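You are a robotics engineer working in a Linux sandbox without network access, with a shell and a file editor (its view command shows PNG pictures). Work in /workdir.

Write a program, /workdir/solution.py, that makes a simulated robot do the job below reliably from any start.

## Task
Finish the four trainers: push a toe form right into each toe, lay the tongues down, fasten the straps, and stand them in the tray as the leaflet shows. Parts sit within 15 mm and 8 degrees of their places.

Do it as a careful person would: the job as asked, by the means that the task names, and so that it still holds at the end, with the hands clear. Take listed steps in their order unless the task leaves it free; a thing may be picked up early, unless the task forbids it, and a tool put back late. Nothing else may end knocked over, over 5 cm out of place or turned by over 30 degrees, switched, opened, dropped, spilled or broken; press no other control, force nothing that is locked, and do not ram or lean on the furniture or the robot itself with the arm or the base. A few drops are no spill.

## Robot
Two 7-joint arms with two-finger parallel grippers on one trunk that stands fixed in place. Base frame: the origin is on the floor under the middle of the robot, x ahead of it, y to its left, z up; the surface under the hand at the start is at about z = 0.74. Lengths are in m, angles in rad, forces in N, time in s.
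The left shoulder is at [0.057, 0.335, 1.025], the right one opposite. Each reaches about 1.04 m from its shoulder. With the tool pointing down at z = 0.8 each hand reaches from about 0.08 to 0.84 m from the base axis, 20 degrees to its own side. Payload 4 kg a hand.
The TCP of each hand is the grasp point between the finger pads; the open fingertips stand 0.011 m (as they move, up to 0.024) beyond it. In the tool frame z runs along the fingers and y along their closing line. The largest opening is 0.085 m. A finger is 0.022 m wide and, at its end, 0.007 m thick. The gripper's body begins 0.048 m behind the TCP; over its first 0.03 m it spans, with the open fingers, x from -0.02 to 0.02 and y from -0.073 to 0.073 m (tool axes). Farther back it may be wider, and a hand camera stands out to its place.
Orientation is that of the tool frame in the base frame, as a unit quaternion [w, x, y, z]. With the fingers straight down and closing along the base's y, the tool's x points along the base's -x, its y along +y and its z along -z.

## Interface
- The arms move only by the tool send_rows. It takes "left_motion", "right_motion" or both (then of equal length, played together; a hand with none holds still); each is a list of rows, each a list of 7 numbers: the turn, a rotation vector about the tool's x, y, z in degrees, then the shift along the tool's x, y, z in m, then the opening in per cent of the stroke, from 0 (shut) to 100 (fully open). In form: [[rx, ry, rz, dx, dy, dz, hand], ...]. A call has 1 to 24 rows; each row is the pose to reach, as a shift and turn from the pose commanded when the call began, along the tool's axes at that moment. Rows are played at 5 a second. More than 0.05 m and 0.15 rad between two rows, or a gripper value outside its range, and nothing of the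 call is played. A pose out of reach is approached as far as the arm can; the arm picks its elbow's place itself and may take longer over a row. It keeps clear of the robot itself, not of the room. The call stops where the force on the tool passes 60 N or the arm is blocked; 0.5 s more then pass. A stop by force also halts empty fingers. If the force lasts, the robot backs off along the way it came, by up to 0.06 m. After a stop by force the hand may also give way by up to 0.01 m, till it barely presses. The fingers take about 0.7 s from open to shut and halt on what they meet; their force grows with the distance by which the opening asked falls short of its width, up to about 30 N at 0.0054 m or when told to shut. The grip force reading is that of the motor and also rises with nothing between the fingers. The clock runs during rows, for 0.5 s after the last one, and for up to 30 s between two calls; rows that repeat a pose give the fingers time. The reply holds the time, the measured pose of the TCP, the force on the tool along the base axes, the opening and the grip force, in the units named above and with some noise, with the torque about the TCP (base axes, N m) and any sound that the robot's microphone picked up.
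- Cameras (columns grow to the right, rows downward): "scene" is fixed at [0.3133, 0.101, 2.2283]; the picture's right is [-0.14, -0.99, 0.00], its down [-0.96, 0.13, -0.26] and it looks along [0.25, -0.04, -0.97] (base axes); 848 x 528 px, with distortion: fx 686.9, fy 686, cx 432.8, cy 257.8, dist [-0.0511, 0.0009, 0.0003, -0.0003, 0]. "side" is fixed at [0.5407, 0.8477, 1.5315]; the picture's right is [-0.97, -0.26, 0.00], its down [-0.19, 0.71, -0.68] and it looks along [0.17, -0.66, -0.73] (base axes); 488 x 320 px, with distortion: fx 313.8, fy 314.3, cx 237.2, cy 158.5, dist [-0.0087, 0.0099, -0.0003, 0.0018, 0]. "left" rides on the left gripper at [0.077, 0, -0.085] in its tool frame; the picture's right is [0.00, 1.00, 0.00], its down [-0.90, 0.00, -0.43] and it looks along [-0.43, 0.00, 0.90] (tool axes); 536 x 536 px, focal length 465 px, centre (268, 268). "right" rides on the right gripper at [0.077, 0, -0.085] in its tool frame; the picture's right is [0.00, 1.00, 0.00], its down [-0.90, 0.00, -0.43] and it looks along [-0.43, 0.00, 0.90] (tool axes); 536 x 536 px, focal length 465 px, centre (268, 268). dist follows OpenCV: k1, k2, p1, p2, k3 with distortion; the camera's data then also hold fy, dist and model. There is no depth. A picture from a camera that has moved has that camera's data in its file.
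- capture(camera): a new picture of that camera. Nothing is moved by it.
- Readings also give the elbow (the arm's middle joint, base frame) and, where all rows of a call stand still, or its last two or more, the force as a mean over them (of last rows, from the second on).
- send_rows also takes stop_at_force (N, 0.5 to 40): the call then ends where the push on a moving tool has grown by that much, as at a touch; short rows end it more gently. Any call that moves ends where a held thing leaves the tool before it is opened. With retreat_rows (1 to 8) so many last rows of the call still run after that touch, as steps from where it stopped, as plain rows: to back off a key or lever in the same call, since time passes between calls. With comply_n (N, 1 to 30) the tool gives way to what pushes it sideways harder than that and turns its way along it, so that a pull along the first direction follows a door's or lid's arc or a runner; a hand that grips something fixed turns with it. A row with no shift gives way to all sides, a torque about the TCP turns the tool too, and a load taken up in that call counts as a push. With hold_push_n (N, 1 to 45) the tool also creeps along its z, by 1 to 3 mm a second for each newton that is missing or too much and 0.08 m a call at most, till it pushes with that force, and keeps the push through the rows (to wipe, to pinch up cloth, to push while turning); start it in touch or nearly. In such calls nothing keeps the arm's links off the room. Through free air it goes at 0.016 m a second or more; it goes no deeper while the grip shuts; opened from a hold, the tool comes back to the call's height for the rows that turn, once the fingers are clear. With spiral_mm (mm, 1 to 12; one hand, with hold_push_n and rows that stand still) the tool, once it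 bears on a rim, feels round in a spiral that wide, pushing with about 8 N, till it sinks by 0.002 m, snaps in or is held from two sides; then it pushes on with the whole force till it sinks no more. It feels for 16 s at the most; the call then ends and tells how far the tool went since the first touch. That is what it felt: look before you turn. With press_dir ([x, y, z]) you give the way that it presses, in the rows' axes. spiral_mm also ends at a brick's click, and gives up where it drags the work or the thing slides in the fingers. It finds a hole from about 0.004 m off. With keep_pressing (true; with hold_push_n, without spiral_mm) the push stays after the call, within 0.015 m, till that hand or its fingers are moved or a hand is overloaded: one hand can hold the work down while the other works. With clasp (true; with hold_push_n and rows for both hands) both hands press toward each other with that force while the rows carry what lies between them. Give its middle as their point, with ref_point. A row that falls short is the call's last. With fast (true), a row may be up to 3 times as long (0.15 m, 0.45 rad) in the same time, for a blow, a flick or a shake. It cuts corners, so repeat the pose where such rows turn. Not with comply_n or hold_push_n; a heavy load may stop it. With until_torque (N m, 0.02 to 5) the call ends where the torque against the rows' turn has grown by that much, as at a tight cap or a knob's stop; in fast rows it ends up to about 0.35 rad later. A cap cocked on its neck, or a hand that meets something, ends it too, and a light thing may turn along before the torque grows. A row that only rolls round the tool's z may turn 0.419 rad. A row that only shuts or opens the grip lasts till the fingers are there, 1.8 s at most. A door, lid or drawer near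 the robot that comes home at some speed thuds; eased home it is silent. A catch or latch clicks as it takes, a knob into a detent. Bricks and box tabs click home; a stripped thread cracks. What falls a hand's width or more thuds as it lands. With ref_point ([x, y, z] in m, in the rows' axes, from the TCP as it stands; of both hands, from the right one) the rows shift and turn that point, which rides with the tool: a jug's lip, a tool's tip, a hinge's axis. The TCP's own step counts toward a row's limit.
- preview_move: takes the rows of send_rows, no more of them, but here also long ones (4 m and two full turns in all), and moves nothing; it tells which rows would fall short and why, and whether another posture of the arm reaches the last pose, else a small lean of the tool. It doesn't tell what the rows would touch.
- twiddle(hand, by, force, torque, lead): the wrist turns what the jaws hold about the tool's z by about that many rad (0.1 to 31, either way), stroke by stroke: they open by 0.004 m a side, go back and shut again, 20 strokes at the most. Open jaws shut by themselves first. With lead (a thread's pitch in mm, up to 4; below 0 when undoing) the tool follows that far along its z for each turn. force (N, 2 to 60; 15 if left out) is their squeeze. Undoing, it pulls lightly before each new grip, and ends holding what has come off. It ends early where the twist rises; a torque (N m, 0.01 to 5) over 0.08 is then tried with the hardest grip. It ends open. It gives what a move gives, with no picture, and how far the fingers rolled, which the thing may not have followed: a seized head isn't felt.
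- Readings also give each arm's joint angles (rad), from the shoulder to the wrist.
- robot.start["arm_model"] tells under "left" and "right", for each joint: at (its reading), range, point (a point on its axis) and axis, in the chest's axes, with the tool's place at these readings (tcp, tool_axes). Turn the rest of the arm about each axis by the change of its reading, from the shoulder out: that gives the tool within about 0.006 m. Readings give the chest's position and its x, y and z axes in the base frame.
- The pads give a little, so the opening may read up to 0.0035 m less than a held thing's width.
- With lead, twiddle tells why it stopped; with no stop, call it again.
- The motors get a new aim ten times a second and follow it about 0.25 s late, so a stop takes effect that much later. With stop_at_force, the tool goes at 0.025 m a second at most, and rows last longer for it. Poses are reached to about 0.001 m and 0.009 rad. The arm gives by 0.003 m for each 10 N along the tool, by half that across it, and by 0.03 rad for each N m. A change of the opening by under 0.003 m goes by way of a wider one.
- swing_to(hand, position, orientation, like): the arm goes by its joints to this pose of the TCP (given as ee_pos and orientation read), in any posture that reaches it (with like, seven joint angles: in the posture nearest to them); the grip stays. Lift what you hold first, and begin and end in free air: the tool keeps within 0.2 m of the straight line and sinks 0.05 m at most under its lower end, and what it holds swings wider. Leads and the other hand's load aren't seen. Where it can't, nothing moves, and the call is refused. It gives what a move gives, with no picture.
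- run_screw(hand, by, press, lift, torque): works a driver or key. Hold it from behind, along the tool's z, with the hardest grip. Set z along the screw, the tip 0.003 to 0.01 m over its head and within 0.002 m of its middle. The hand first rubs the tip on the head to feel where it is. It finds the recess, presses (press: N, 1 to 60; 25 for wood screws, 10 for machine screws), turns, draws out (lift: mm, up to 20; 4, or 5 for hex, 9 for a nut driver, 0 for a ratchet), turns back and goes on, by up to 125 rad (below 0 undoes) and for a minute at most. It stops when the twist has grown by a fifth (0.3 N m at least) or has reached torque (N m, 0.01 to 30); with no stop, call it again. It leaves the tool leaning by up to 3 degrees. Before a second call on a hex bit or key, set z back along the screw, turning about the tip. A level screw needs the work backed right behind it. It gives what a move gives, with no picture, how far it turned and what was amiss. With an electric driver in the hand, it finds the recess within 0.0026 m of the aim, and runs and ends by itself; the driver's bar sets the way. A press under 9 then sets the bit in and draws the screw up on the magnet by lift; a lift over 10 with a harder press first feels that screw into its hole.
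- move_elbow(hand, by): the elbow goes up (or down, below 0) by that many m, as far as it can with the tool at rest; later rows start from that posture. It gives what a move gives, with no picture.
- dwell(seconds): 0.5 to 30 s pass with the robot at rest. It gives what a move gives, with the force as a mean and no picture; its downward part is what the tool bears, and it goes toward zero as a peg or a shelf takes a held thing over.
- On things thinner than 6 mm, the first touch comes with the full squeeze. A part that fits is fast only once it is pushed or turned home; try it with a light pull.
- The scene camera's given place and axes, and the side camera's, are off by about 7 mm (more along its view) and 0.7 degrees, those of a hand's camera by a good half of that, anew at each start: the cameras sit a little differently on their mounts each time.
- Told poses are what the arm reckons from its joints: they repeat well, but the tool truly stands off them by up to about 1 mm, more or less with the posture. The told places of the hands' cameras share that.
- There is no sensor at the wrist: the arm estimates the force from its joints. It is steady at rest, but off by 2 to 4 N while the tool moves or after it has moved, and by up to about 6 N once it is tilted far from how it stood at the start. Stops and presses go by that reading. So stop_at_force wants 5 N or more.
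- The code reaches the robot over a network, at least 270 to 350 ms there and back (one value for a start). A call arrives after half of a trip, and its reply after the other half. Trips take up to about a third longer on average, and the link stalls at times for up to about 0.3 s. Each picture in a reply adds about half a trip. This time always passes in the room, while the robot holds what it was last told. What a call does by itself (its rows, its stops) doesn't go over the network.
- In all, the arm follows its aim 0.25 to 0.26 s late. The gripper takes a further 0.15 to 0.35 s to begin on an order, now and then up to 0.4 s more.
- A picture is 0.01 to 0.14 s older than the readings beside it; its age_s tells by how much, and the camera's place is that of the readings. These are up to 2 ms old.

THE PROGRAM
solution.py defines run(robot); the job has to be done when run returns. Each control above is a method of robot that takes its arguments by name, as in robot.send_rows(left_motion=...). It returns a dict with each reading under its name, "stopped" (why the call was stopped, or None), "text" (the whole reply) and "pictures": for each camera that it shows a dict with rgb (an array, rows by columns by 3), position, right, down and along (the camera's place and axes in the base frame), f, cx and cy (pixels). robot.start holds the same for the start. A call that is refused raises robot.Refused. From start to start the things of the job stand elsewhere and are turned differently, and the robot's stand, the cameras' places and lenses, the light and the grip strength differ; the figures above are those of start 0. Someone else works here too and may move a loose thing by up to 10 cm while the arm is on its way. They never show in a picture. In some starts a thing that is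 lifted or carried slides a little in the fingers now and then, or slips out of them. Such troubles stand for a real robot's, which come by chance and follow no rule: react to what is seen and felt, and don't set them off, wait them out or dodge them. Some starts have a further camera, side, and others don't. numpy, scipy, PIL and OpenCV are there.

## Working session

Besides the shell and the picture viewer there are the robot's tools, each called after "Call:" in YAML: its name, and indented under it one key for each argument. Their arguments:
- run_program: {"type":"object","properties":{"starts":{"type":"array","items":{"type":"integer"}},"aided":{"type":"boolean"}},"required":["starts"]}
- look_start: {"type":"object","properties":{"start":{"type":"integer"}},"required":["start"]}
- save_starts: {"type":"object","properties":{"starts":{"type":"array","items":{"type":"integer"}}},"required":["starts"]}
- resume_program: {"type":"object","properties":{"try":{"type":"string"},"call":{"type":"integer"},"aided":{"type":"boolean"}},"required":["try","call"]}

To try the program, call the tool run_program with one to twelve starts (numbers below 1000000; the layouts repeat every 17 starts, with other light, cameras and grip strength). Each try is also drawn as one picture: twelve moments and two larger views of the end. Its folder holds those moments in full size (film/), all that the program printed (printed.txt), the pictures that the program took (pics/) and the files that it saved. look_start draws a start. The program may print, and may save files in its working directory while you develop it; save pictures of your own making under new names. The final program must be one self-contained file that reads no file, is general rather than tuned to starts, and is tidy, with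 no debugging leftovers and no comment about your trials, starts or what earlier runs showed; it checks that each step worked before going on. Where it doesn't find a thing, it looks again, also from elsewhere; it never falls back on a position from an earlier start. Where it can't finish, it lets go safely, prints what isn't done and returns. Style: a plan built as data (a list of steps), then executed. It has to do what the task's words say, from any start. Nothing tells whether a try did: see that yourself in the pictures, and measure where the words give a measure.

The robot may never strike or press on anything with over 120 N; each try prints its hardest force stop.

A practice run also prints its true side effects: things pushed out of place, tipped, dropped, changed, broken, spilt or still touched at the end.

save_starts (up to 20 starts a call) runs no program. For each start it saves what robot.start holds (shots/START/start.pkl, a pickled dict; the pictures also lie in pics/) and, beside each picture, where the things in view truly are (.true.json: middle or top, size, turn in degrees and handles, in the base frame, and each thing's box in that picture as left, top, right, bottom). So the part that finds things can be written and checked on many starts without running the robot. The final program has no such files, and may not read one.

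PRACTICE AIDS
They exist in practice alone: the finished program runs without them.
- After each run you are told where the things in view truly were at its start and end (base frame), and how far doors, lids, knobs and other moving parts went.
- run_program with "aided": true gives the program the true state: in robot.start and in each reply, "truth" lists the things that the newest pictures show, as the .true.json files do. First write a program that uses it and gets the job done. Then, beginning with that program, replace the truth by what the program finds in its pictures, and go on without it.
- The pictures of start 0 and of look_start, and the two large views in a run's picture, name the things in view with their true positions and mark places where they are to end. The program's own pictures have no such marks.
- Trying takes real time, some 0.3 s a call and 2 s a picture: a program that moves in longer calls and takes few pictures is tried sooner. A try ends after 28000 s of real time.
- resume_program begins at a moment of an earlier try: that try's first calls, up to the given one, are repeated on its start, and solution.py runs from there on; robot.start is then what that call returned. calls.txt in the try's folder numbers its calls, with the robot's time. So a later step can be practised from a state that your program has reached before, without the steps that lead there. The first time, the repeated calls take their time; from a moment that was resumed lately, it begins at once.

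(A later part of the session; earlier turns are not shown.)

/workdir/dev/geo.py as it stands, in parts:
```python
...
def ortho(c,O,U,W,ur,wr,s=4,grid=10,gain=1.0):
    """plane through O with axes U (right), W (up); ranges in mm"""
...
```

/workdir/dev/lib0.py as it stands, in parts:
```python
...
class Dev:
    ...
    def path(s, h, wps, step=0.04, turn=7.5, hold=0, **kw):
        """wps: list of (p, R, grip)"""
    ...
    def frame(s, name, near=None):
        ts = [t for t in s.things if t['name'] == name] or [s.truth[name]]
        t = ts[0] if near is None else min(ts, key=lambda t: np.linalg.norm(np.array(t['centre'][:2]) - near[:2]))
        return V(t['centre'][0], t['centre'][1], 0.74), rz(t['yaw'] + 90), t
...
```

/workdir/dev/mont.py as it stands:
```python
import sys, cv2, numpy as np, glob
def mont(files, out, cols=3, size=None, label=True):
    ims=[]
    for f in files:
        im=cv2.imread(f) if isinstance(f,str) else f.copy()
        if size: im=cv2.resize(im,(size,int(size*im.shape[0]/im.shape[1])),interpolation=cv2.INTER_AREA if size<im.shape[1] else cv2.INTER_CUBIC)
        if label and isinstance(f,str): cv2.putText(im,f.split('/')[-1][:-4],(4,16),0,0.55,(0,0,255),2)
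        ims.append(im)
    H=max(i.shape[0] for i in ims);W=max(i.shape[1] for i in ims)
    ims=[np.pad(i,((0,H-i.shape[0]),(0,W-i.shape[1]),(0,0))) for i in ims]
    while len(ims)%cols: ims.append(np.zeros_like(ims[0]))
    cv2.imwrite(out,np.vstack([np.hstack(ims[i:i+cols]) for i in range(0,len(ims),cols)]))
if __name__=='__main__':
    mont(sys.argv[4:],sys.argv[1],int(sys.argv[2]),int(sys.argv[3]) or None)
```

```bash
cd /workdir; mkdir -p src; cat > src/1_geometry.py <<'EOF'
"""Finish four trainers: toe forms in, tongues down, straps fastened, then into the tray.

The hand cameras find the things by fitting their known shapes to the pictures. Each motion is
chosen from a family of tool poses that is checked for reach and for room, and each step of the
plan is checked by sight before the next one begins.

Poses are 4x4 matrices in metres, angles are in degrees. A thing's own frame has its origin under
its middle, x toward its toe or nose and z up; shapes are given in that frame in millimetres.
"""
import itertools
import math
from dataclasses import dataclass, replace
from functools import lru_cache

import cv2
import numpy as np
from scipy.spatial import cKDTree
from scipy.spatial.transform import Rotation

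HANDS = ("left", "right")
TABLE_Z = 0.74
FULL_GAP = 0.085


class Setback(Exception):
    """Something did not work; the step it belongs to may be tried again."""


# ---------------------------------------------------------------------------------- geometry

def mm(*values):
    return np.array(values, float) / 1000


def turn(axis, degrees):
    c, s = math.cos(math.radians(degrees)), math.sin(math.radians(degrees))
    i, j = {"x": (1, 2), "y": (2, 0), "z": (0, 1)}[axis]
    matrix = np.eye(3)
    matrix[i, i], matrix[i, j], matrix[j, i], matrix[j, j] = c, -s, s, c
    return matrix


def pose(position=(0, 0, 0), rotation=None):
    matrix = np.eye(4)
    matrix[:3, 3] = position
    if rotation is not None:
        matrix[:3, :3] = rotation
    return matrix


def level(x, y, yaw, z=0.0):
    return pose((x, y, z), turn("z", yaw))


def heading(frame):
    return math.degrees(math.atan2(frame[1, 0], frame[0, 0]))


def wrapped(degrees):
    return (degrees + 180) % 360 - 180


def inverse(frame):
    return pose(-frame[:3, :3].T @ frame[:3, 3], frame[:3, :3].T)


def carry(frame, points):
    return np.asarray(points) @ frame[:3, :3].T + frame[:3, 3]


def shifted(frame, x=0.0, y=0.0, z=0.0):
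    return pose((x, y, z)) @ frame


def apart(a, b):
    """Level distance and difference of heading between two poses."""
    return math.dist(a[:2, 3], b[:2, 3]), abs(wrapped(heading(a) - heading(b)))


def aim(yaw=0.0, pitch=0.0, roll=0.0, spin=0.0):
    """Tool rotation: fingers down and camera ahead, then leaning ahead and to the left."""
    lean = turn("z", yaw) @ turn("x", roll) @ turn("y", -pitch)
    return lean @ turn("z", spin) @ np.diag([1.0, -1.0, -1.0])


def subdivided(start, goals, step, degrees=7.5):
    """Poses after start that lead through the goals in steps no larger than those given."""
    poses = []
    for goal in goals:
        shift = goal[:3, 3] - start[:3, 3]
        twist = Rotation.from_matrix(start[:3, :3].T @ goal[:3, :3]).as_rotvec()
        count = max(1, math.ceil(np.linalg.norm(shift) / step),
                    math.ceil(math.degrees(np.linalg.norm(twist)) / degrees))
        shares = np.arange(1, count + 1)[:, None] / count
        turns = Rotation.from_rotvec(shares * twist).as_matrix()
        poses += [pose(start[:3, 3] + share * shift, start[:3, :3] @ part)
                  for share, part in zip(shares, turns)]
        start = goal
    return poses


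def ring(half, z=None):
    """Closed outline in metres from its left half in millimetres."""
    left = np.array([row if z is None else (*row, z) for row in half], float) / 1000
    return np.vstack([left, left[::-1] * (1, -1, 1)])


def resampled(line, count):
    run = np.r_[0, np.cumsum(np.linalg.norm(np.diff(line, axis=0), axis=1))]
    marks = np.linspace(0, run[-1], count)
    return np.column_stack([np.interp(marks, run, column) for column in line.T])


def skin(*lines, spacing=0.008):
    """Points on the surface that spans the given lines."""
    length = max(np.linalg.norm(np.diff(line, axis=0), axis=1).sum() for line in lines)
    lines = [resampled(line, math.ceil(length / spacing) + 1) for line in lines]
    points = [lines[0]]
    for lower, upper in zip(lines, lines[1:]):
        points += [np.linspace(a, b, math.ceil(math.dist(a, b) / spacing) + 1)[1:]
                   for a, b in zip(lower, upper)]
    return np.vstack(points)


def corners(boxes):
    """Corner points of boxes given as rows (x0, x1, y0, y1, z0, z1)."""
    picks = list(itertools.product((0, 1), (2, 3), (4, 5)))
    return np.asarray(boxes)[:, picks]


def ramp(value, low, high):
    return np.clip((value - low) / (high - low), 0, 1)


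EOF
cat > src/2_shapes.py <<'EOF'
# ------------------------------------------------------------------------------------ shapes

SOLE = [(-113, 0), (-110, 15), (-100, 29), (-85, 37), (-65, 38), (-40, 38), (-10, 40), (20, 42),
        (50, 43), (80, 38), (100, 30), (114, 17), (121, 0)]
UPPER = [(-103, 0), (-98, 16), (-80, 28), (-50, 34), (-20, 38), (20, 39), (50, 38), (80, 32),
         (100, 22), (113, 0)]
COLLAR = [(-113, 0, 102), (-109, 11, 101), (-97, 19, 96), (-80, 23, 86), (-60, 28, 81),
          (-45, 31, 85), (-30, 33, 88), (-10, 33, 81), (10, 30, 73), (24, 17, 69), (30, 0, 68)]
OPENING = [(-104, 0, 102), (-100, 9, 99), (-80, 15, 86), (-60, 19, 81), (-45, 22, 85),
           (-30, 25, 88), (-10, 26, 80), (5, 22, 73), (18, 14, 68), (24, 0, 66)]
INSOLE = [(-100, 0), (-98, 16), (-80, 26), (-50, 27), (-20, 28), (20, 33), (100, 30)]
TOE_MESH = [(68, 0, 57), (66, 11, 56), (58, 20, 56), (50, 26, 54), (70, 25, 51), (90, 19, 49),
            (102, 10, 48), (106, 0, 48)]
TONGUE = [(0, 0, 0), (-8, 22, 3), (-11, 27, 30), (-10, 27, 50), (-7, 16, 66), (-3, 0, 73)]
STRAP_OPEN = [(38, 62), (54, 80), (65, 111), (84, 130), (85, 150), (70, 173)]
STRAP_SHUT = [(39, 62), (34, 80), (20, 92), (0, 96), (-20, 92), (-34, 80), (-40, 60)]
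FORM_SECTIONS = [(-57.5, 15.3, 39.2), (-45, 21.1, 38.8), (-30, 25.4, 37.7), (-15, 29.3, 36),
                 (0, 30.1, 33.5), (15, 29.8, 30.4), (30, 27.9, 26.8), (42, 23.3, 22.5),
                 (50, 17.5, 17.5), (55, 10.1, 10.4), (57.5, 5.1, 1.3)]
FORM_ARCHES = [np.array([mm(x, width * math.cos(t), height * abs(math.sin(t)) ** 1.22)
                         for t in np.linspace(0, math.pi, 11)])
               for x, width, height in FORM_SECTIONS]
FORM_BOXES = mm((-57, -30, 0, 24, 0, 38), (-30, 35, 0, 30, 0, 33), (35, 57, 0, 20, 0, 22))
TRAY_HALF = mm(131, 212)
TRAY_HEIGHT = 0.024
TRAY_FLOOR = 0.003
BAY_WIDTH = 0.104


def disc(x, z, radius):
    angles = np.linspace(0, 2 * math.pi, 12, endpoint=False)
    return np.array([mm(x + radius * math.cos(t), radius * math.sin(t), z) for t in angles])


def rectangle(half_x, half_y, z):
    return np.array([(-half_x, -half_y, z), (half_x, -half_y, z), (half_x, half_y, z),
                     (-half_x, half_y, z), (-half_x, -half_y, z)])


def tongue_outline(down):
    return carry(pose(mm(31, 0, 68), turn("y", -60 if down else 0)), ring(TONGUE))


def strap_edges(side, shut):
    bends = STRAP_SHUT if shut else STRAP_OPEN
    return [np.array([mm(x, side * y, z) for y, z in bends]) for x in (-8, 14)]


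@lru_cache(maxsize=None)
def shoe_surface(side, tongue_down, strapped):
    tongue = tongue_outline(tongue_down)
    half = len(tongue) // 2
    return np.vstack([skin(ring(SOLE, 3), ring(SOLE, 27), ring(UPPER, 45), ring(COLLAR)),
                      skin(tongue[:half], tongue[[0, half]], tongue[half:][::-1]),
                      skin(*strap_edges(side, strapped))])


@dataclass(eq=False)
class Thing:
    pose: np.ndarray

    def cloud(self):
        return carry(self.pose, self.surface)


@dataclass(eq=False)
class Shoe(Thing):
    colour: str
    side: int  # where the strap is hinged: +1 (its left) on a right shoe, -1 on a left shoe
    filled: bool = False
    tongue_down: bool = False
    strapped: bool = False

    @property
    def surface(self):
        return shoe_surface(self.side, self.tongue_down, self.strapped)

    def __str__(self):
        return f"{self.colour} {'right' if self.side > 0 else 'left'} trainer"


class Form(Thing):
    surface = skin(*FORM_ARCHES)


class Tray(Thing):
    """Its x runs along the bays, away from the wall that is labelled for the heels."""

    surface = np.vstack(
        [skin(rectangle(*TRAY_HALF, 0.008), rectangle(*TRAY_HALF, TRAY_HEIGHT),
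              rectangle(*(TRAY_HALF - 0.004), TRAY_HEIGHT))]
        + [skin(np.array([(x, k * BAY_WIDTH, 0.012) for x in (-TRAY_HALF[0], TRAY_HALF[0])]))
           for k in (-1, 0, 1)])

    def bay(self, number):
        """Middle of a bay's floor, counted from the left as seen from the heel side."""
        return self.pose @ pose((0, (1.5 - number) * BAY_WIDTH, TRAY_FLOOR))

    def holds(self, point):
        return bool(np.all(np.abs(carry(inverse(self.pose), point)[:2]) < TRAY_HALF))


class Leaflet(Thing):
    """A card folded like a tent; its origin is the middle of its front edge."""

    edges = [mm((x, -195, z), (x, 195, z)) for x, z in ((0, 0), (160, 220), (250, 0))]
    surface = skin(*edges, spacing=0.012)


def finger_reach(gap):
    """How far the fingertips stand beyond the TCP; they swing forward as they close."""
    return 0.011 + 0.95 * (math.sqrt(0.05715 ** 2 - (gap / 2 - 0.005) ** 2) - 0.0431)


def hand_boxes(gap):
    """The half y > 0 of the hand as boxes in the tool frame, from the fingertip to the wrist."""
    h, tip, wide = 500 * gap, 1000 * finger_reach(gap), gap / FULL_GAP
    return mm((-11, 11, h, h + 8, tip - 6, tip),
              (-11, 11, h, h + 14, tip - 40, tip - 6),
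              (-14, 14, h, h + 22, tip - 46, tip - 38),
              (-20, 20, h, h + 31, tip - 60, tip - 45),
              (-20, 20, 0, 46 + 27 * wide, tip - 75, tip - 60),
              (-20, 20, 0, 62 + 11 * wide, -95, tip - 75),
              (-38, 38, 0, 42, -165, -65),
              (30, 100, 0, 24, -120, -80),
              (-60, -30, 0, 20, -120, -84),
              (40, 95, 0, 45, -168, -140),
              (-48, 48, 0, 48, -350, -140))


EOF
cat > dev/env.py <<'EOF'
"""loads the parts in src/ as one module namespace, for offline tests"""
import glob,sys,pickle,json,time
sys.path.insert(0,'/workdir/dev')
exec(compile(''.join(open(f).read() for f in sorted(glob.glob('/workdir/src/*.py'))),'solution','exec'))
from mont import mont
np.set_printoptions(precision=3,suppress=True,linewidth=220)
def true_pose(t): return level(t['centre'][0],t['centre'][1],t['yaw']+90,t['foot_top_z'][0])
EOF
cat > /tmp/t.py <<'PY'
import sys; sys.path.insert(0,'dev')
from env import *
from geo import *
ims=[]
for s,f,h in ((12,'002_tray','left'),(32,'008_tray','right')):
    r=pickle.load(open(f'runs/008_start{s}/snap_{f}.pkl','rb')); c=r['pictures'][h]
    T=true_pose([t for t in r['truth'] if 'tray' in t['name']][0])
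    ims.append(ortho(c,T[:3,3]+(0,0,0.024),-T[:3,1],T[:3,0],(-230,230),(-150,150),s=2,grid=0))
r=pickle.load(open(f'runs/008_start12/snap_003_label.pkl','rb')); c=r['pictures']['left']
T=true_pose([t for t in r['truth'] if 'tray' in t['name']][0])
a=ortho(c,carry(T,mm(-131,0,0)),-T[:3,1],T[:3,2],(-230,230),(-15,45),s=4,grid=10)
b=ortho(c,carry(T,mm(127,0,0)),-T[:3,1],T[:3,2],(-230,230),(-15,45),s=4,grid=10)
fin=[]
for s,f,h in ((12,'006_form','left'),(12,'011_form','right')):
    im=pickle.load(open(f'runs/008_start{s}/snap_{f}.pkl','rb'))['pictures'][h]['rgb'][:,:,::-1]
    fin.append(cv2.resize(np.hstack([im[316:,:153],im[316:,-154:]]),(920,660),interpolation=cv2.INTER_CUBIC))
cv2.imwrite('v/a.png',np.vstack([np.hstack(ims),a,b,np.hstack(fin)]));print('ok')
PY
python3 /tmp/t.py
```

```text
ok
```

View /workdir/v/a.png

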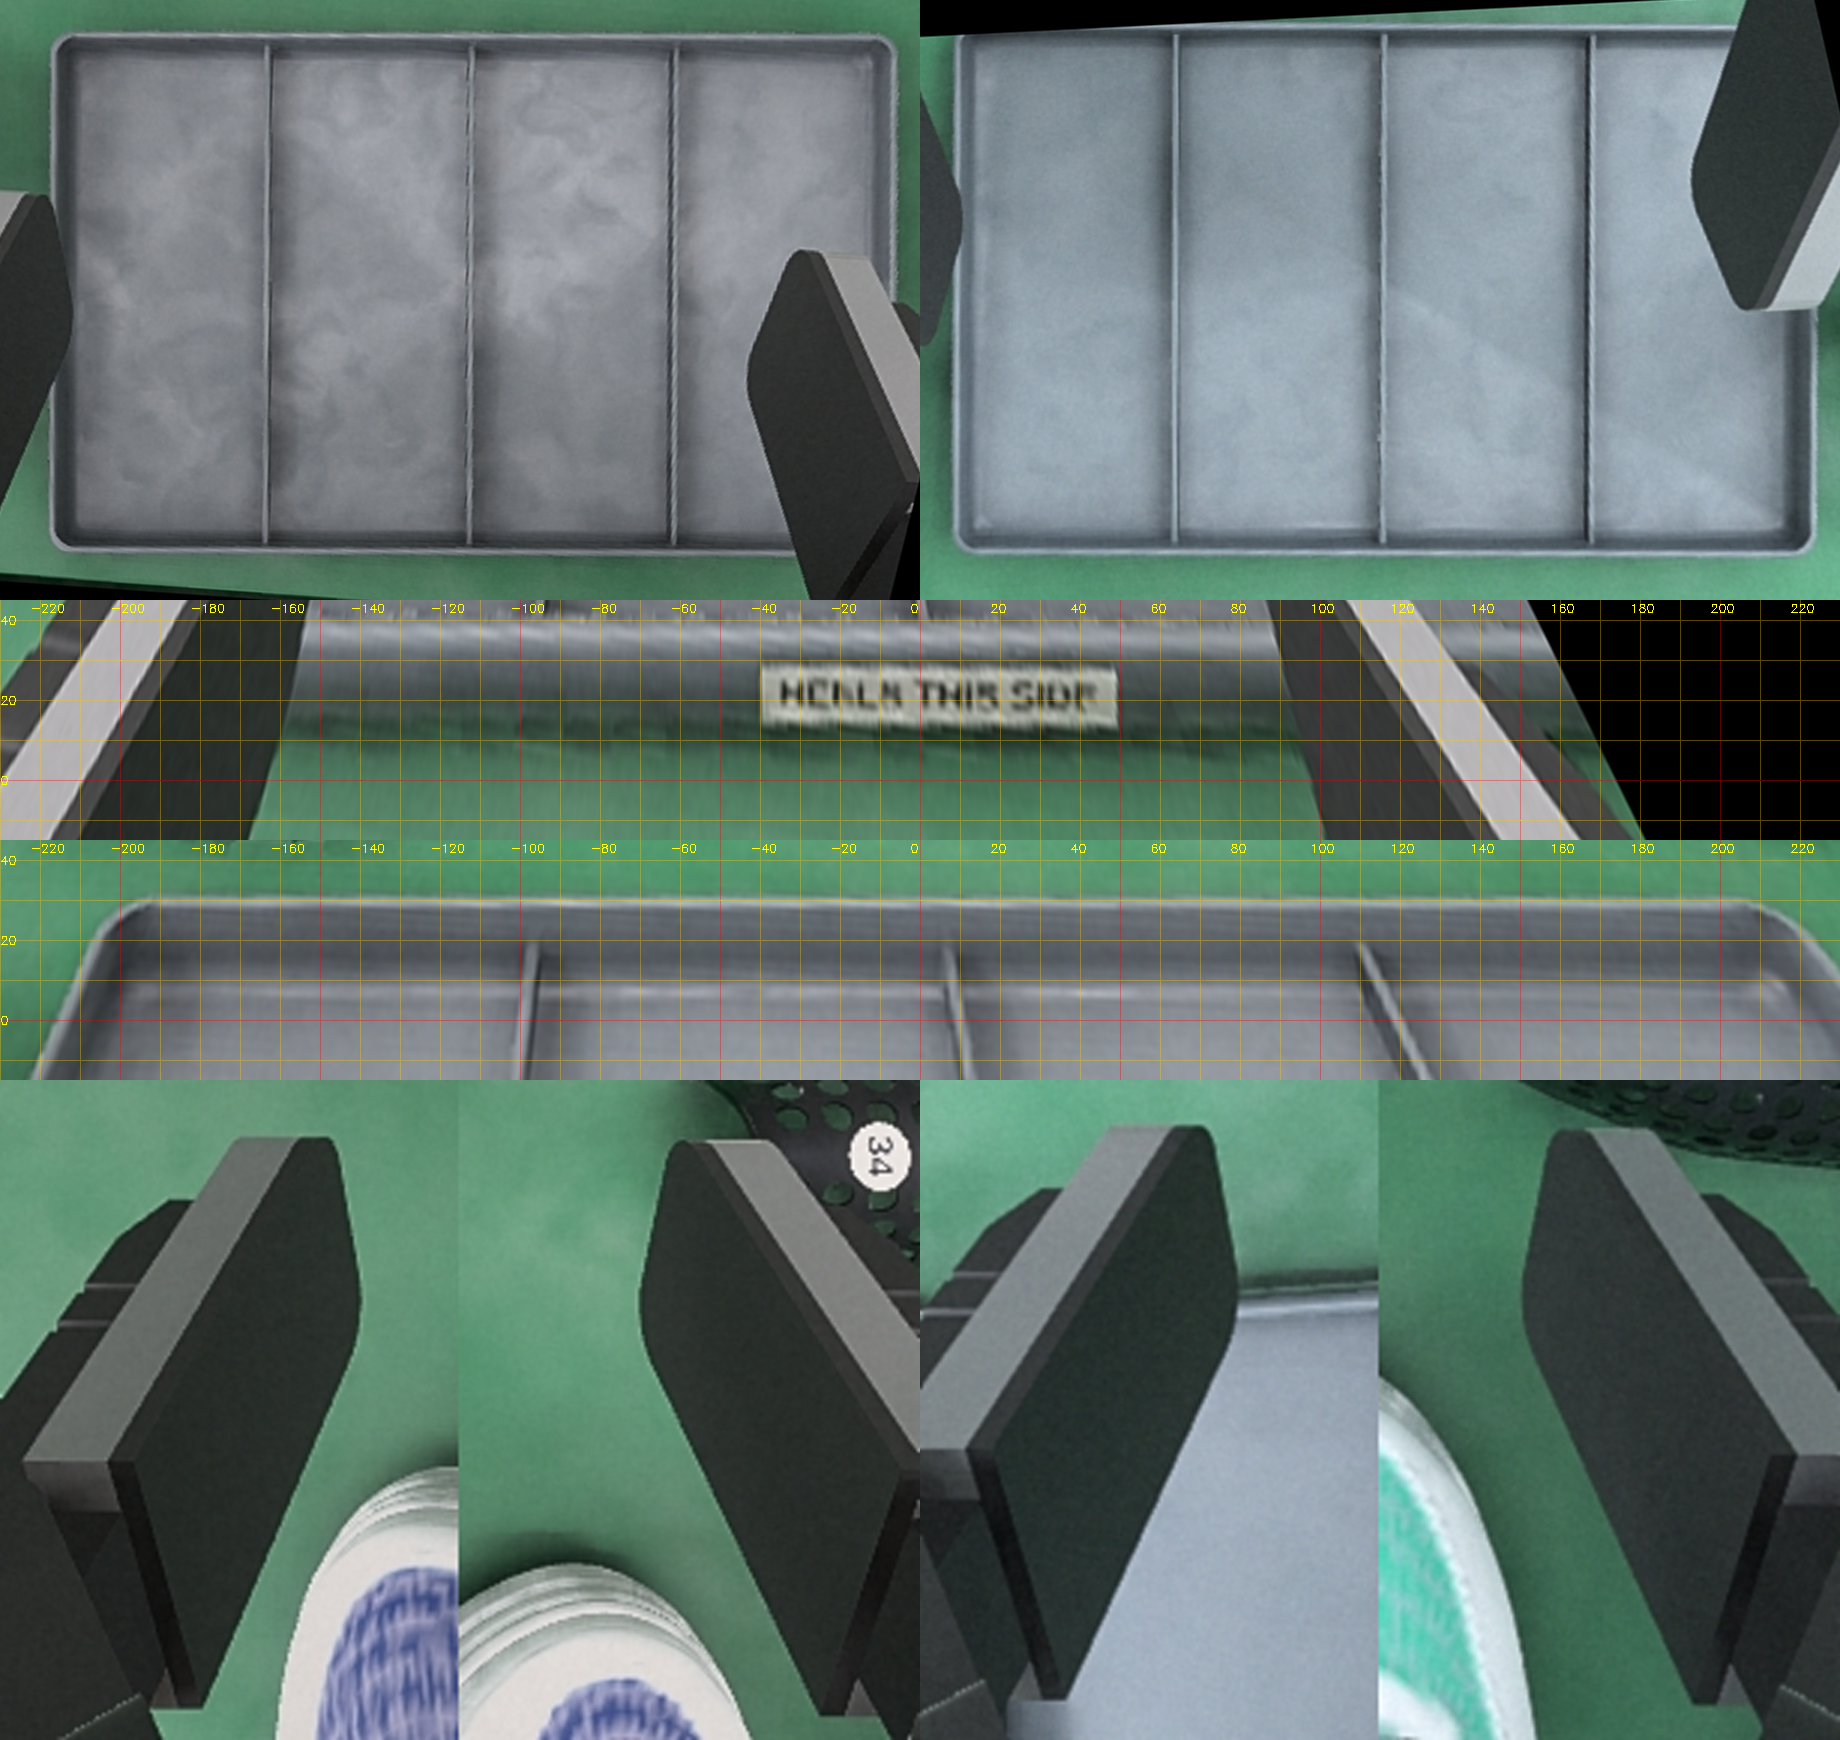

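```bash
cd /workdir; cat > src/3_vision.py <<'EOF'
# ------------------------------------------------------------------------------------ vision

CAMERA_MOUNT = pose((0.077, 0, -0.085), turn("y", -25.5) @ turn("z", 90))
TABLE_TINT = np.float32([0.62, 1.0, 0.78])

# For each kind of patch in a thing's outline: how well each class of pixel speaks for it.
PATCHES = {
    "around": {},
    "leather": {"white": 1, "grey": 0.2, "blue": 0.5, "green": 0.5, "table": -1, "dark": -1},
    "blue": {"blue": 2, "table": -1, "dark": -1},
    "green": {"green": 2, "table": -0.5, "dark": -1},
    "lining": {"white": 0.5, "grey": 0.5, "table": -0.5, "dark": -0.3},
    "black": {"dark": 1, "white": -1, "grey": -1, "table": -1, "blue": -1, "green": -1},
    "sticker": {"white": 2, "grey": 2, "dark": -2},
    "tongue": {"white": 0.8, "grey": 0.4, "blue": 0.8, "green": 0.8, "table": -0.5},
    "strap": {"white": 0.5, "grey": 0.1, "table": -0.5, "dark": -0.5},
    "plain": {"white": 1, "grey": 1, "table": -1, "dark": -1},
}
PATCH_CODES = {name: code for code, name in enumerate(PATCHES, 1)}


@lru_cache(maxsize=None)
def shoe_patches(colour, side, tongue_down, strapped):
    rear, front = strap_edges(side, strapped)
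    return [("leather", np.vstack([ring(SOLE, 3), ring(SOLE, 27), ring(UPPER, 45)]), "hull"),
            ("leather", np.vstack([ring(UPPER, 45), ring(COLLAR)]), "hull"),
            (colour, ring(TOE_MESH), "outline"),
            ("lining", ring(OPENING), "outline"),
            ("black", ring(INSOLE, 24), "lining"),
            ("sticker", disc(-60, 24, 10), "black"),
            ("tongue", tongue_outline(tongue_down), "hull")
            ] + [("strap", np.vstack([rear[i:i + 2], front[i:i + 2]]), "hull")
                 for i in range(len(rear) - 1)]


def patches(thing):
    """How a thing looks: (kind, points, how it is drawn or what it shows through), in order."""
    if isinstance(thing, Shoe):
        return shoe_patches(thing.colour, thing.side, thing.tongue_down, thing.strapped)
    if isinstance(thing, Form):
        shell = np.vstack(FORM_ARCHES)
        return [("around", shell * (1.2, 1.35, 1), "hull"), ("black", shell, "hull"),
                ("sticker", disc(-31, 37.5, 8), "outline")]
    if isinstance(thing, Tray):
        body = np.vstack([rectangle(*TRAY_HALF, TRAY_HEIGHT), rectangle(*(TRAY_HALF - 0.003), 0)])
        return [("around", body * (1.1, 1.06, 1), "hull"), ("plain", body, "hull")]
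    return [("plain", np.vstack(thing.edges), "hull")]


def classify(rgb):
    """Soft classes of the pixels; the table's own green serves to even out light and cast."""
    image = cv2.GaussianBlur(rgb.astype(np.float32), (0, 0), 1.0) + 8
    red, green, blue = np.log(image).transpose(2, 0, 1)
    cloth = (2 * green - red - blue > 0.55) & (green - blue > 0.15) & (image[..., 1] > 70)
    reference = np.median(image[cloth], 0) if cloth.mean() > 0.01 else 150 * TABLE_TINT
    image *= TABLE_TINT / reference
    red, green, blue = np.log(image).transpose(2, 0, 1)
    over_red, over_blue = green - red, green - blue
    cloth = (cloth & (image[..., 1] > 0.6) & (over_blue > 0.17)).astype(np.float32)
    light = ((cv2.blur(cloth * image[..., 1], (201, 201)) + 0.02)
             / (cv2.blur(cloth, (201, 201)) + 0.02))
    bright = image[..., 1] / light
    speckle = cv2.getStructuringElement(cv2.MORPH_ELLIPSE, (7, 7))
    dark = ramp(cv2.morphologyEx(bright, cv2.MORPH_OPEN, speckle), 0.62, 0.44)
    tinted = ramp(over_red, 0.17, 0.33) * (1 - dark)
    table = tinted * ramp(over_blue - 0.25 * over_red, -0.02, 0.05)
    mesh = ramp(over_blue, -0.10, -0.20) * (1 - dark - tinted)
    plain = 1 - dark - tinted - mesh
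    white = plain * ramp(bright, 1.0, 1.35)
    return {"dark": dark, "table": table, "green": tinted - table, "blue": mesh,
            "white": white, "grey": plain - white}, bright


def calibrate_mount(shots):
    """The camera's true place on the hand, from where the open pads show in its pictures."""
    tip = finger_reach(FULL_GAP)
    half = FULL_GAP / 2
    lines = [((-0.007, half, tip), (0.007, half, tip), -1),
             ((-0.011, half, tip - 0.005), (-0.011, half, tip - 0.030), -1)]
    spots = np.vstack([np.linspace(a, b, 20) * (1, s, 1) for a, b, _ in lines for s in (1, -1)])
    outward = np.repeat([way * s for _, _, way in lines for s in (1, -1)], 20)
    grey = np.mean([np.log(shot["rgb"].astype(np.float32).mean(2) + 8) for shot in shots], 0)
    shot = shots[0]

    def contrast(changes, blur):
        slope = np.gradient(cv2.GaussianBlur(grey, (0, 0), blur), axis=1) * blur
        seen = carry(inverse(CAMERA_MOUNT), spots) - changes[:, None, :3]
        roll = changes[:, 3:] / 0.06
        x, y = seen[..., 0] + roll * seen[..., 1], seen[..., 1] - roll * seen[..., 0]
        u = np.float32(shot["f"] * x / seen[..., 2] + shot["cx"] - 0.5)
        v = np.float32(shot["f"] * y / seen[..., 2] + shot["cy"] - 0.5)
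        return np.tanh(3 * outward * cv2.remap(slope, u, v, cv2.INTER_LINEAR)).mean(1)

    best = np.zeros(4)
    for step, count, rolls, blur in ((0.001, 10, 0, 3.0), (0.0004, 4, 3, 1.5), (0.0001, 4, 4, 1.0)):
        span = range(-count, count + 1)
        grid = best + step * np.array(list(itertools.product(span, span, span,
                                                             range(-rolls, rolls + 1))))
        best = grid[contrast(grid, blur).argmax()]
    return CAMERA_MOUNT @ pose(best[:3], turn("z", math.degrees(best[3] / 0.06)))


class Picture:
    """A hand camera's picture, with the parts that the hand itself hides masked."""

    def __init__(self, shot, mount, gap):
        told = pose(shot["position"], np.column_stack([shot[k] for k in ("right", "down", "along")]))
        self.tool = told @ inverse(CAMERA_MOUNT)
        self.camera = self.tool @ mount
        self.focus, self.centre = shot["f"], np.array([shot["cx"], shot["cy"]]) - 0.5
        self.classes, self.bright = classify(shot["rgb"])
        self.size = self.bright.shape
        hidden = np.zeros(self.size, np.uint8)
        for box, side in itertools.product(corners(hand_boxes(gap)[:4]), (1, -1)):
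            self.fill(hidden, carry(self.tool, box * (1, side, 1)), 1)
        self.free = cv2.dilate(hidden, np.ones((13, 13))) == 0
        self.evidence = np.stack([np.zeros(self.size, np.float32)] + [
            sum((weight * self.classes[name] for name, weight in weights.items()),
                np.zeros(self.size, np.float32)) for weights in PATCHES.values()])

    def project(self, points):
        seen = carry(inverse(self.camera), points)
        return seen[..., :2] / np.maximum(seen[..., 2:], 0.02) * self.focus + self.centre

    def ground(self, pixel, height):
        """Where a pixel's ray is at that height over the table."""
        ray = self.camera[:3, :3] @ np.r_[(pixel - self.centre) / self.focus, 1]
        return self.camera[:3, 3] + ray * (TABLE_Z + height - self.camera[2, 3]) / min(ray[2], -0.05)

    def sample(self, image, points):
        """The image at a grid of points, and which of them are in plain view."""
        u, v = np.float32(self.project(points)).transpose(2, 0, 1)
        return (cv2.remap(image, u, v, cv2.INTER_LINEAR),
                cv2.remap(np.float32(self.free), u, v, cv2.INTER_LINEAR) > 0.99)

    def fill(self, canvas, points, code, hull=True):
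        outline = np.int32(np.round(self.project(points) * 16))
        cv2.fillPoly(canvas, [cv2.convexHull(outline) if hull else outline], code, shift=4)

    def draw(self, thing):
        canvas = np.zeros(self.size, np.uint8)
        for kind, points, manner in patches(thing):
            points = carry(thing.pose, points)
            if manner in PATCH_CODES:
                layer = np.zeros_like(canvas)
                self.fill(layer, points, PATCH_CODES[manner])
                canvas[(layer == canvas) & (layer > 0)] = PATCH_CODES[kind]
            else:
                self.fill(canvas, points, PATCH_CODES[kind], manner == "hull")
        return canvas

    def besides(self, things):
        """Mask of what is hidden neither by the hand nor by these things."""
        covered = np.zeros(self.size, np.uint8)
        for thing in things:
            covered |= self.draw(thing) > PATCH_CODES["around"]
        return self.free & (cv2.dilate(covered, np.ones((5, 5))) == 0)

    def score(self, thing, mask):
        canvas = (self.draw(thing) * mask).ravel()
        pixels = np.flatnonzero(canvas)
        return float(self.evidence.reshape(len(self.evidence), -1)[canvas[pixels], pixels].sum())

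    def share(self, canvas, kind, *names):
        """The part of a drawn patch that is of the named classes; None where it is not in view."""
        patch = canvas == PATCH_CODES[kind]
        if patch.sum() < 40:
            return None
        return float(sum(self.classes[name][patch].mean() for name in names))

    def in_view(self, thing, mask):
        u, v = np.float32(self.project(thing.cloud()[None, ::5])).transpose(2, 0, 1)
        return float(cv2.remap(np.float32(mask), u, v, cv2.INTER_NEAREST).mean())

    def blobs(self, image, mask, height, least_area):
        """Middles of the blobs of a class that cover at least that area, largest first."""
        solid = cv2.morphologyEx(np.uint8((image > 0.5) & mask), cv2.MORPH_OPEN, np.ones((7, 7)))
        _, _, stats, middles = cv2.connectedComponentsWithStats(solid)
        found = []
        for pixels, middle in zip(stats[1:, cv2.CC_STAT_AREA], middles[1:]):
            place = self.ground(middle, height)
            area = pixels * (carry(inverse(self.camera), place)[2] / self.focus) ** 2
            if area > least_area:
                found.append((area, place))
        return [place for _, place in sorted(found, key=lambda entry: -entry[0])]


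def likeness(thing, picture, mask):
    """From 0 to 1: how well the least convincing visible patch of a thing matches."""
    if isinstance(thing, Shoe):
        tests = [(thing.colour, thing.colour), ("black", "dark"),
                 ("leather", "white", "grey", thing.colour)]
    elif isinstance(thing, Form):
        tests = [("black", "dark"), ("around", "table", "grey", "white")]
    else:
        tests = [("plain", "white", "grey"), ("around", "table", "dark")]
    canvas = picture.draw(thing) * mask
    shares = [picture.share(canvas, *test) for test in tests]
    return min((share for share in shares if share is not None), default=0.0)


def slide_on_table(x, y, swing):
    return level(x, y, math.degrees(swing))


def fit(thing, views, first=0.008, last=0.0004, change=slide_on_table):
    """Move a copy of a thing till it best explains the views (picture, mask); with its score."""
    lever = 0.6 * np.abs(thing.surface).max()
    moves = [np.array(move) * sign for sign in (1, -1)
             for move in ((1, 0, 0), (0, 1, 0), (0, 0, 1), (0, 0.7, 0.7), (0, 0.7, -0.7))]

    def score(candidate):
        return sum(picture.score(candidate, mask) for picture, mask in views)

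    best, step = score(thing), first
    for _ in range(60):
        before = best
        for x, y, swing in np.array(moves) * step:
            candidate = replace(thing, pose=thing.pose @ change(x, y, swing / lever))
            value = score(candidate)
            if value > best:
                best, thing = value, candidate
        if best == before:
            step /= 2
            if step < last:
                break
    return best, thing


def best_fit(guesses, views, keep=2, first=0.008):
    guesses = sorted(guesses, key=lambda guess: -sum(p.score(guess, mask) for p, mask in views))
    rough = [fit(guess, views, first, 0.002) for guess in guesses[:keep]]
    return fit(max(rough, key=lambda entry: entry[0])[1], views, 0.001)[1]


def poses_around(place, offset, turns, z=TABLE_Z):
    """Poses of every heading that put a thing's point (offset, 0) at a place."""
    return [level(*place[:2], yaw, z) @ pose((-offset, 0, 0)) for yaw in turns]


def find_shoes(picture, kinds, others=()):
    """Upright shoes in a picture, each a copy of that one of the kinds which it resembles most."""
    found = []
    for colour in sorted({kind.colour for kind in kinds}):
        for toe in picture.blobs(picture.classes[colour], picture.besides(others), 0.052, 0.0008):
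            mask = picture.besides([*others, *found])
            guesses = [replace(kind, pose=frame) for kind in kinds if kind.colour == colour
                       for frame in poses_around(toe, 0.081, range(0, 360, 12))]
            shoe = best_fit(guesses, [(picture, mask)], keep=3)
            if picture.in_view(shoe, mask) > 0.55 and likeness(shoe, picture, mask) > 0.6:
                found.append(shoe)
    return found


def find_forms(picture, tray, others=()):
    found = []
    for middle in picture.blobs(picture.classes["dark"], picture.besides(others), 0.02, 0.002):
        floor = TABLE_Z + (TRAY_FLOOR if tray and tray.holds(middle) else 0)
        for _ in range(2):
            mask = picture.besides([*others, *found])
            guesses = [Form(frame) for frame in poses_around(middle, 0, range(0, 360, 20), floor)]
            form = best_fit(guesses, [(picture, mask)], keep=3, first=0.016)
            if picture.in_view(form, mask) < 0.6 or likeness(form, picture, mask) < 0.72:
                break
            found.append(form)
    return found


def find_large(kind, pictures, others, turns, least):
    """The tray or the leaflet, whichever is asked for, from several pictures together."""
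    views = [(picture, picture.besides(others)) for picture in pictures]
    offset, height = (0, TRAY_HEIGHT) if kind is Tray else (0.04, 0.055)
    guesses = [kind(frame) for picture, mask in views
               for middle in picture.blobs(picture.classes["grey"] + picture.classes["white"],
                                           mask, height, least)
               for frame in poses_around(middle, offset, turns)]
    return guesses, views


EOF
cat > /tmp/t.py <<'PY'
import sys; sys.path.insert(0,'dev')
from env import *
E={'shoe':[],'form':[]}
for s in (10,12,21,24,32,40):
    S=[(f,pickle.load(open(f,'rb'))) for f in sorted(glob.glob(f'runs/008_start{s}/snap_*.pkl'))]
    for h in HANDS:
        mine=[(f,r) for f,r in S if h in r['pictures']]
        t0=time.time(); M=calibrate_mount([r['pictures'][h] for f,r in mine[:2]]); t1=time.time()
        M2=calibrate_mount([r['pictures'][h] for f,r in mine[-2:]])
        D=inverse(CAMERA_MOUNT)@M; D2=inverse(CAMERA_MOUNT)@M2
        print(s,h,D[:3,3]*1000,round(heading(D),2),D2[:3,3]*1000,round(heading(D2),2),f'{t1-t0:.1f}s')
        for f,r in mine:
            if 'label' in f or 'tray' in f: continue
            t0=time.time(); P=Picture(r['pictures'][h],M,0.085)
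            kinds=[Shoe(None,c,sd) for c in ('blue','green') for sd in (1,-1)]
            sh=find_shoes(P,kinds); fo=find_forms(P,None,sh); o=[]
            for t in sh+fo:
                nm=str(t) if isinstance(t,Shoe) else 'toe form'
                T=min((true_pose(k) for k in r['truth'] if k['name']==nm),key=lambda T:apart(T,t.pose)[0])
                e=[*(t.pose[:2,3]-T[:2,3])*1000,wrapped(heading(t.pose)-heading(T))]
                o.append(f"{nm[0]}({e[0]:.1f},{e[1]:.1f},{e[2]:.1f}|{likeness(t,P,P.besides([k for k in sh if k is not t])):.2f})")
            print('    ',f[-8:-4],' '.join(o),f'{time.time()-t0:.1f}s')
PY
python3 /tmp/t.py
```

```text
10 left [-1.4 -4.   1.2] -0.1 [-1.4 -4.2  1.1] -0.1 0.1s
     surv b(-0.5,-2.9,-1.6|0.89) b(-0.1,-1.8,1.8|0.85) t(-1.2,-2.8,0.3|0.87) t(-0.8,-2.6,0.5|0.93) 1.9s
     shoe b(-0.9,-0.6,-1.5|0.91) 0.9s
     shoe b(0.2,-0.3,1.7|0.94) 0.6s
     form t(-0.7,-1.5,0.7|0.81) 0.7s
     form t(-0.2,-1.8,0.8|0.92) t(-1.3,-2.2,0.2|0.79) 1.5s
10 right [7.  1.7 1.6] 1.53 [10.1 -2.5 -7.6] 0.48 0.1s
     surv g(-2.7,-6.6,-2.3|0.89) g(2.1,-3.7,-0.8|0.91) t(6.1,-9.4,-1.7|0.91) t(2.5,-12.1,-1.1|0.89) 2.0s
     shoe g(2.6,-4.8,-2.2|0.95) 1.6s
     shoe g(2.1,-5.7,-0.8|0.94) 1.3s
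     form t(-1.2,-9.7,-1.3|0.84) t(1.2,-6.1,-1.3|0.81) 1.1s
     form t(0.6,-5.3,-1.2|0.83) t(3.2,-3.7,178.9|0.74) 0.9s
12 left [-3.7  3.6  0.1] -0.29 [-3.7  3.6  0.1] -0.38 0.1s
     surv b(-0.2,-2.2,-0.6|0.92) b(0.5,-1.9,1.2|0.88) t(0.3,-2.5,0.1|0.90) t(1.3,-2.7,1.1|0.92) 1.9s
     shoe b(-0.2,0.1,-0.6|0.93) 0.9s
     shoe b(-0.1,-0.8,1.2|0.93) 0.9s
     form t(-0.2,-1.0,-0.5|0.84) 0.8s
     form t(-0.2,-1.1,-0.0|0.88) 1.1s
12 right [-0.2  4.6  0.8] -0.29 [-0.1  4.7  0.8] -0.19 0.1s
     surv g(0.9,0.2,-1.6|0.77) g(1.2,-0.1,0.6|0.87) t(0.4,-0.0,0.3|0.94) t(-0.1,-0.0,0.6|0.94) 2.2s
     shoe g(0.2,0.1,-1.4|0.92) 1.4s
     shoe g(0.5,-0.6,0.6|0.91) 1.2s
     form t(0.7,0.1,-0.3|0.96) 1.1s
     form t(-0.4,-0.1,-1.1|0.96) t(0.9,-0.0,-0.5|0.88) 1.2s
21 left [1.4 2.5 2.5] -0.1 [1.4 2.4 2.5] -0.1 0.1s
     surv b(0.6,-0.3,-0.8|0.88) b(0.3,1.3,1.6|0.88) t(0.2,-0.4,-0.4|0.94) t(-0.7,-0.8,0.2|0.94) 1.9s
     shoe b(0.7,-0.6,-1.2|0.91) 0.7s
     shoe b(-0.2,-0.2,1.3|0.93) 1.0s
     form t(0.3,-0.4,-0.5|0.91) 0.5s
     form t(-0.3,-1.2,-0.1|0.93) 1.1s
21 right [1.8 3.5 0.4] 0.48 [1.7 3.4 0.7] 0.38 0.1s
     surv g(4.2,4.5,0.6|0.88) g(3.9,4.2,-1.1|0.84) t(2.8,3.6,-0.6|0.81) t(3.7,3.1,0.1|0.87) 1.8s
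     shoe g(2.3,3.4,0.3|0.67) g(2.3,2.2,-1.2|0.90) 1.0s
     shoe g(2.5,2.3,0.3|0.90) g(2.4,2.1,-1.6|0.84) 1.0s
     form t(0.6,2.5,-0.1|0.84) t(1.8,2.1,0.1|0.82) 1.3s
     form t(2.2,1.8,-0.5|0.80) 0.8s
24 left [-2.7 -1.5 -0.5] 0.1 [-2.7 -1.7 -0.5] 0.1 0.1s
     surv b(0.6,-2.0,0.6|0.87) b(1.2,-2.3,-0.7|0.88) t(0.2,-2.5,1.2|0.94) t(1.2,-3.1,-1.4|0.92) 1.7s
     shoe b(-0.1,-1.3,1.0|0.80) b(0.5,-1.5,-0.7|0.91) 1.5s
     shoe b(0.6,-2.1,-0.6|0.89) b(0.0,-0.9,0.8|0.93) 1.2s
     form t(0.4,-1.3,0.6|0.94) t(0.9,-2.1,-1.5|0.93) 0.9s
     form t(0.4,-2.1,-1.3|0.93) t(-0.6,-1.8,0.3|0.88) 1.2s
24 right [-1.  -1.1 -1. ] -0.29 [-0.2 -0.4 -2.2] 0.48 0.1s
     surv g(1.4,-0.5,-1.6|0.89) g(1.5,0.5,1.4|0.81) t(0.7,-0.4,-0.1|0.93) t(0.7,-1.5,-0.4|0.94) 1.9s
     shoe g(1.1,0.2,-1.5|0.91) g(0.1,0.4,1.2|0.87) 1.1s
     shoe g(0.5,-0.5,-1.0|0.61) g(0.6,-0.1,1.1|0.92) 1.2s
     form t(1.3,-1.6,-0.0|0.95) 0.5s
     form t(0.5,-1.7,0.6|0.97) t(0.9,-0.3,-1.0|0.84) 1.3s
32 left [-1.4 -2.4 -0.2] 0.57 [-1.4 -2.4 -0.1] 0.57 0.1s
     surv b(-0.9,4.3,1.2|0.86) b(-2.5,3.5,-1.0|0.82) t(-2.3,3.9,1.8|0.77) t(-2.6,3.5,0.6|0.81) 1.9s
     shoe b(-0.5,2.6,1.0|0.83) b(-1.9,1.5,-0.9|0.90) 1.1s
     shoe b(-1.1,1.9,1.0|0.91) b(-2.6,0.7,-0.7|0.86) 0.9s
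     form t(-0.7,1.5,0.6|0.75) 0.3s
     form t(-1.0,1.1,0.0|0.81) t(-1.3,1.5,-0.2|0.78) 0.7s
32 right [ 2.1 -2.5 11.7] -0.48 [ 4.1 -1.1  9.4] 1.34 0.1s
     surv g(0.4,-2.1,-1.4|0.83) g(-0.1,-1.0,1.7|0.87) t(-0.1,-1.8,0.1|0.94) t(0.5,-2.3,0.6|0.93) 1.5s
     shoe g(0.7,-0.6,-1.3|0.92) 0.7s
     shoe g(0.4,-0.5,1.7|0.91) 0.7s
     form t(0.1,-0.5,-0.3|0.97) t(5.3,-6.3,179.2|0.89) 0.8s
     form t(1.3,-1.5,0.7|0.99) t(-0.1,-1.2,-0.8|0.97) 0.7s
40 left [1.5 1.3 6.5] 0.38 [1.5 1.3 6.5] 0.38 0.1s
     surv b(-1.7,2.0,-0.6|0.89) b(-1.5,3.6,1.3|0.87) t(-2.8,2.1,0.5|0.90) t(-3.6,2.5,1.5|0.89) 1.6s
     shoe b(-1.2,1.6,-0.9|0.92) 0.6s
     shoe b(-1.7,2.1,0.8|0.92) 0.7s
     form t(-1.9,1.4,0.5|0.92) 0.8s
     form t(-1.8,1.5,0.9|0.85) 0.9s
40 right [-7.3  0.3  5.9] -0.57 [-7.2  0.1  5.8] -0.38 0.1s
     surv g(1.9,-1.2,-0.8|0.88) g(0.9,-0.2,0.9|0.86) t(0.7,0.3,-1.1|0.91) t(1.0,-0.3,0.7|0.91) 1.6s
     shoe g(-0.7,0.9,0.6|0.74) g(1.1,-0.8,-0.7|0.91) 1.1s
     shoe g(0.5,-0.4,0.7|0.92) 1.3s
     form t(1.2,0.3,-1.2|0.90) t(1.9,-1.0,-0.4|0.94) 1.2s
     form t(0.9,0.4,-0.7|0.91) 0.5s
```

```bash
cd /workdir; cat > /tmp/t.py <<'PY'
import sys; sys.path.insert(0,'dev')
from env import *
COL={'dark':(0,0,0),'table':(0,120,0),'green':(200,255,0),'blue':(255,0,0),'white':(255,255,255),'grey':(128,128,160)}
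def cls(P):
    im=sum(P.classes[k][...,None]*np.float32(c) for k,c in COL.items()); im[~P.free]=im[~P.free]*0.5+(0,0,100); return np.uint8(im)
ims=[]
for s,f,h in ((10,'001_surv','right'),(10,'012_form','right'),(32,'001_surv','right'),(32,'002_tray','left'),(12,'008_tray','right'),(24,'001_surv','right')):
    c=pickle.load(open(f'runs/008_start{s}/snap_{f}.pkl','rb'))['pictures'][h]
    M=calibrate_mount([c]); P=Picture(c,M,0.085); im=c['rgb'][:,:,::-1].copy()
    for sg in (1,-1):
        cv2.polylines(im,[np.int32(P.project(carry(P.tool,mm((-11,42.5*sg,11),(11,42.5*sg,11),(11,42.5*sg,-26),(-11,42.5*sg,-26)))))],True,(0,0,255))
    ims+=[im,cls(P)]
mont(ims,'v/a.png',4,460);print('ok')
PY
python3 /tmp/t.py
```

```text
ok
```

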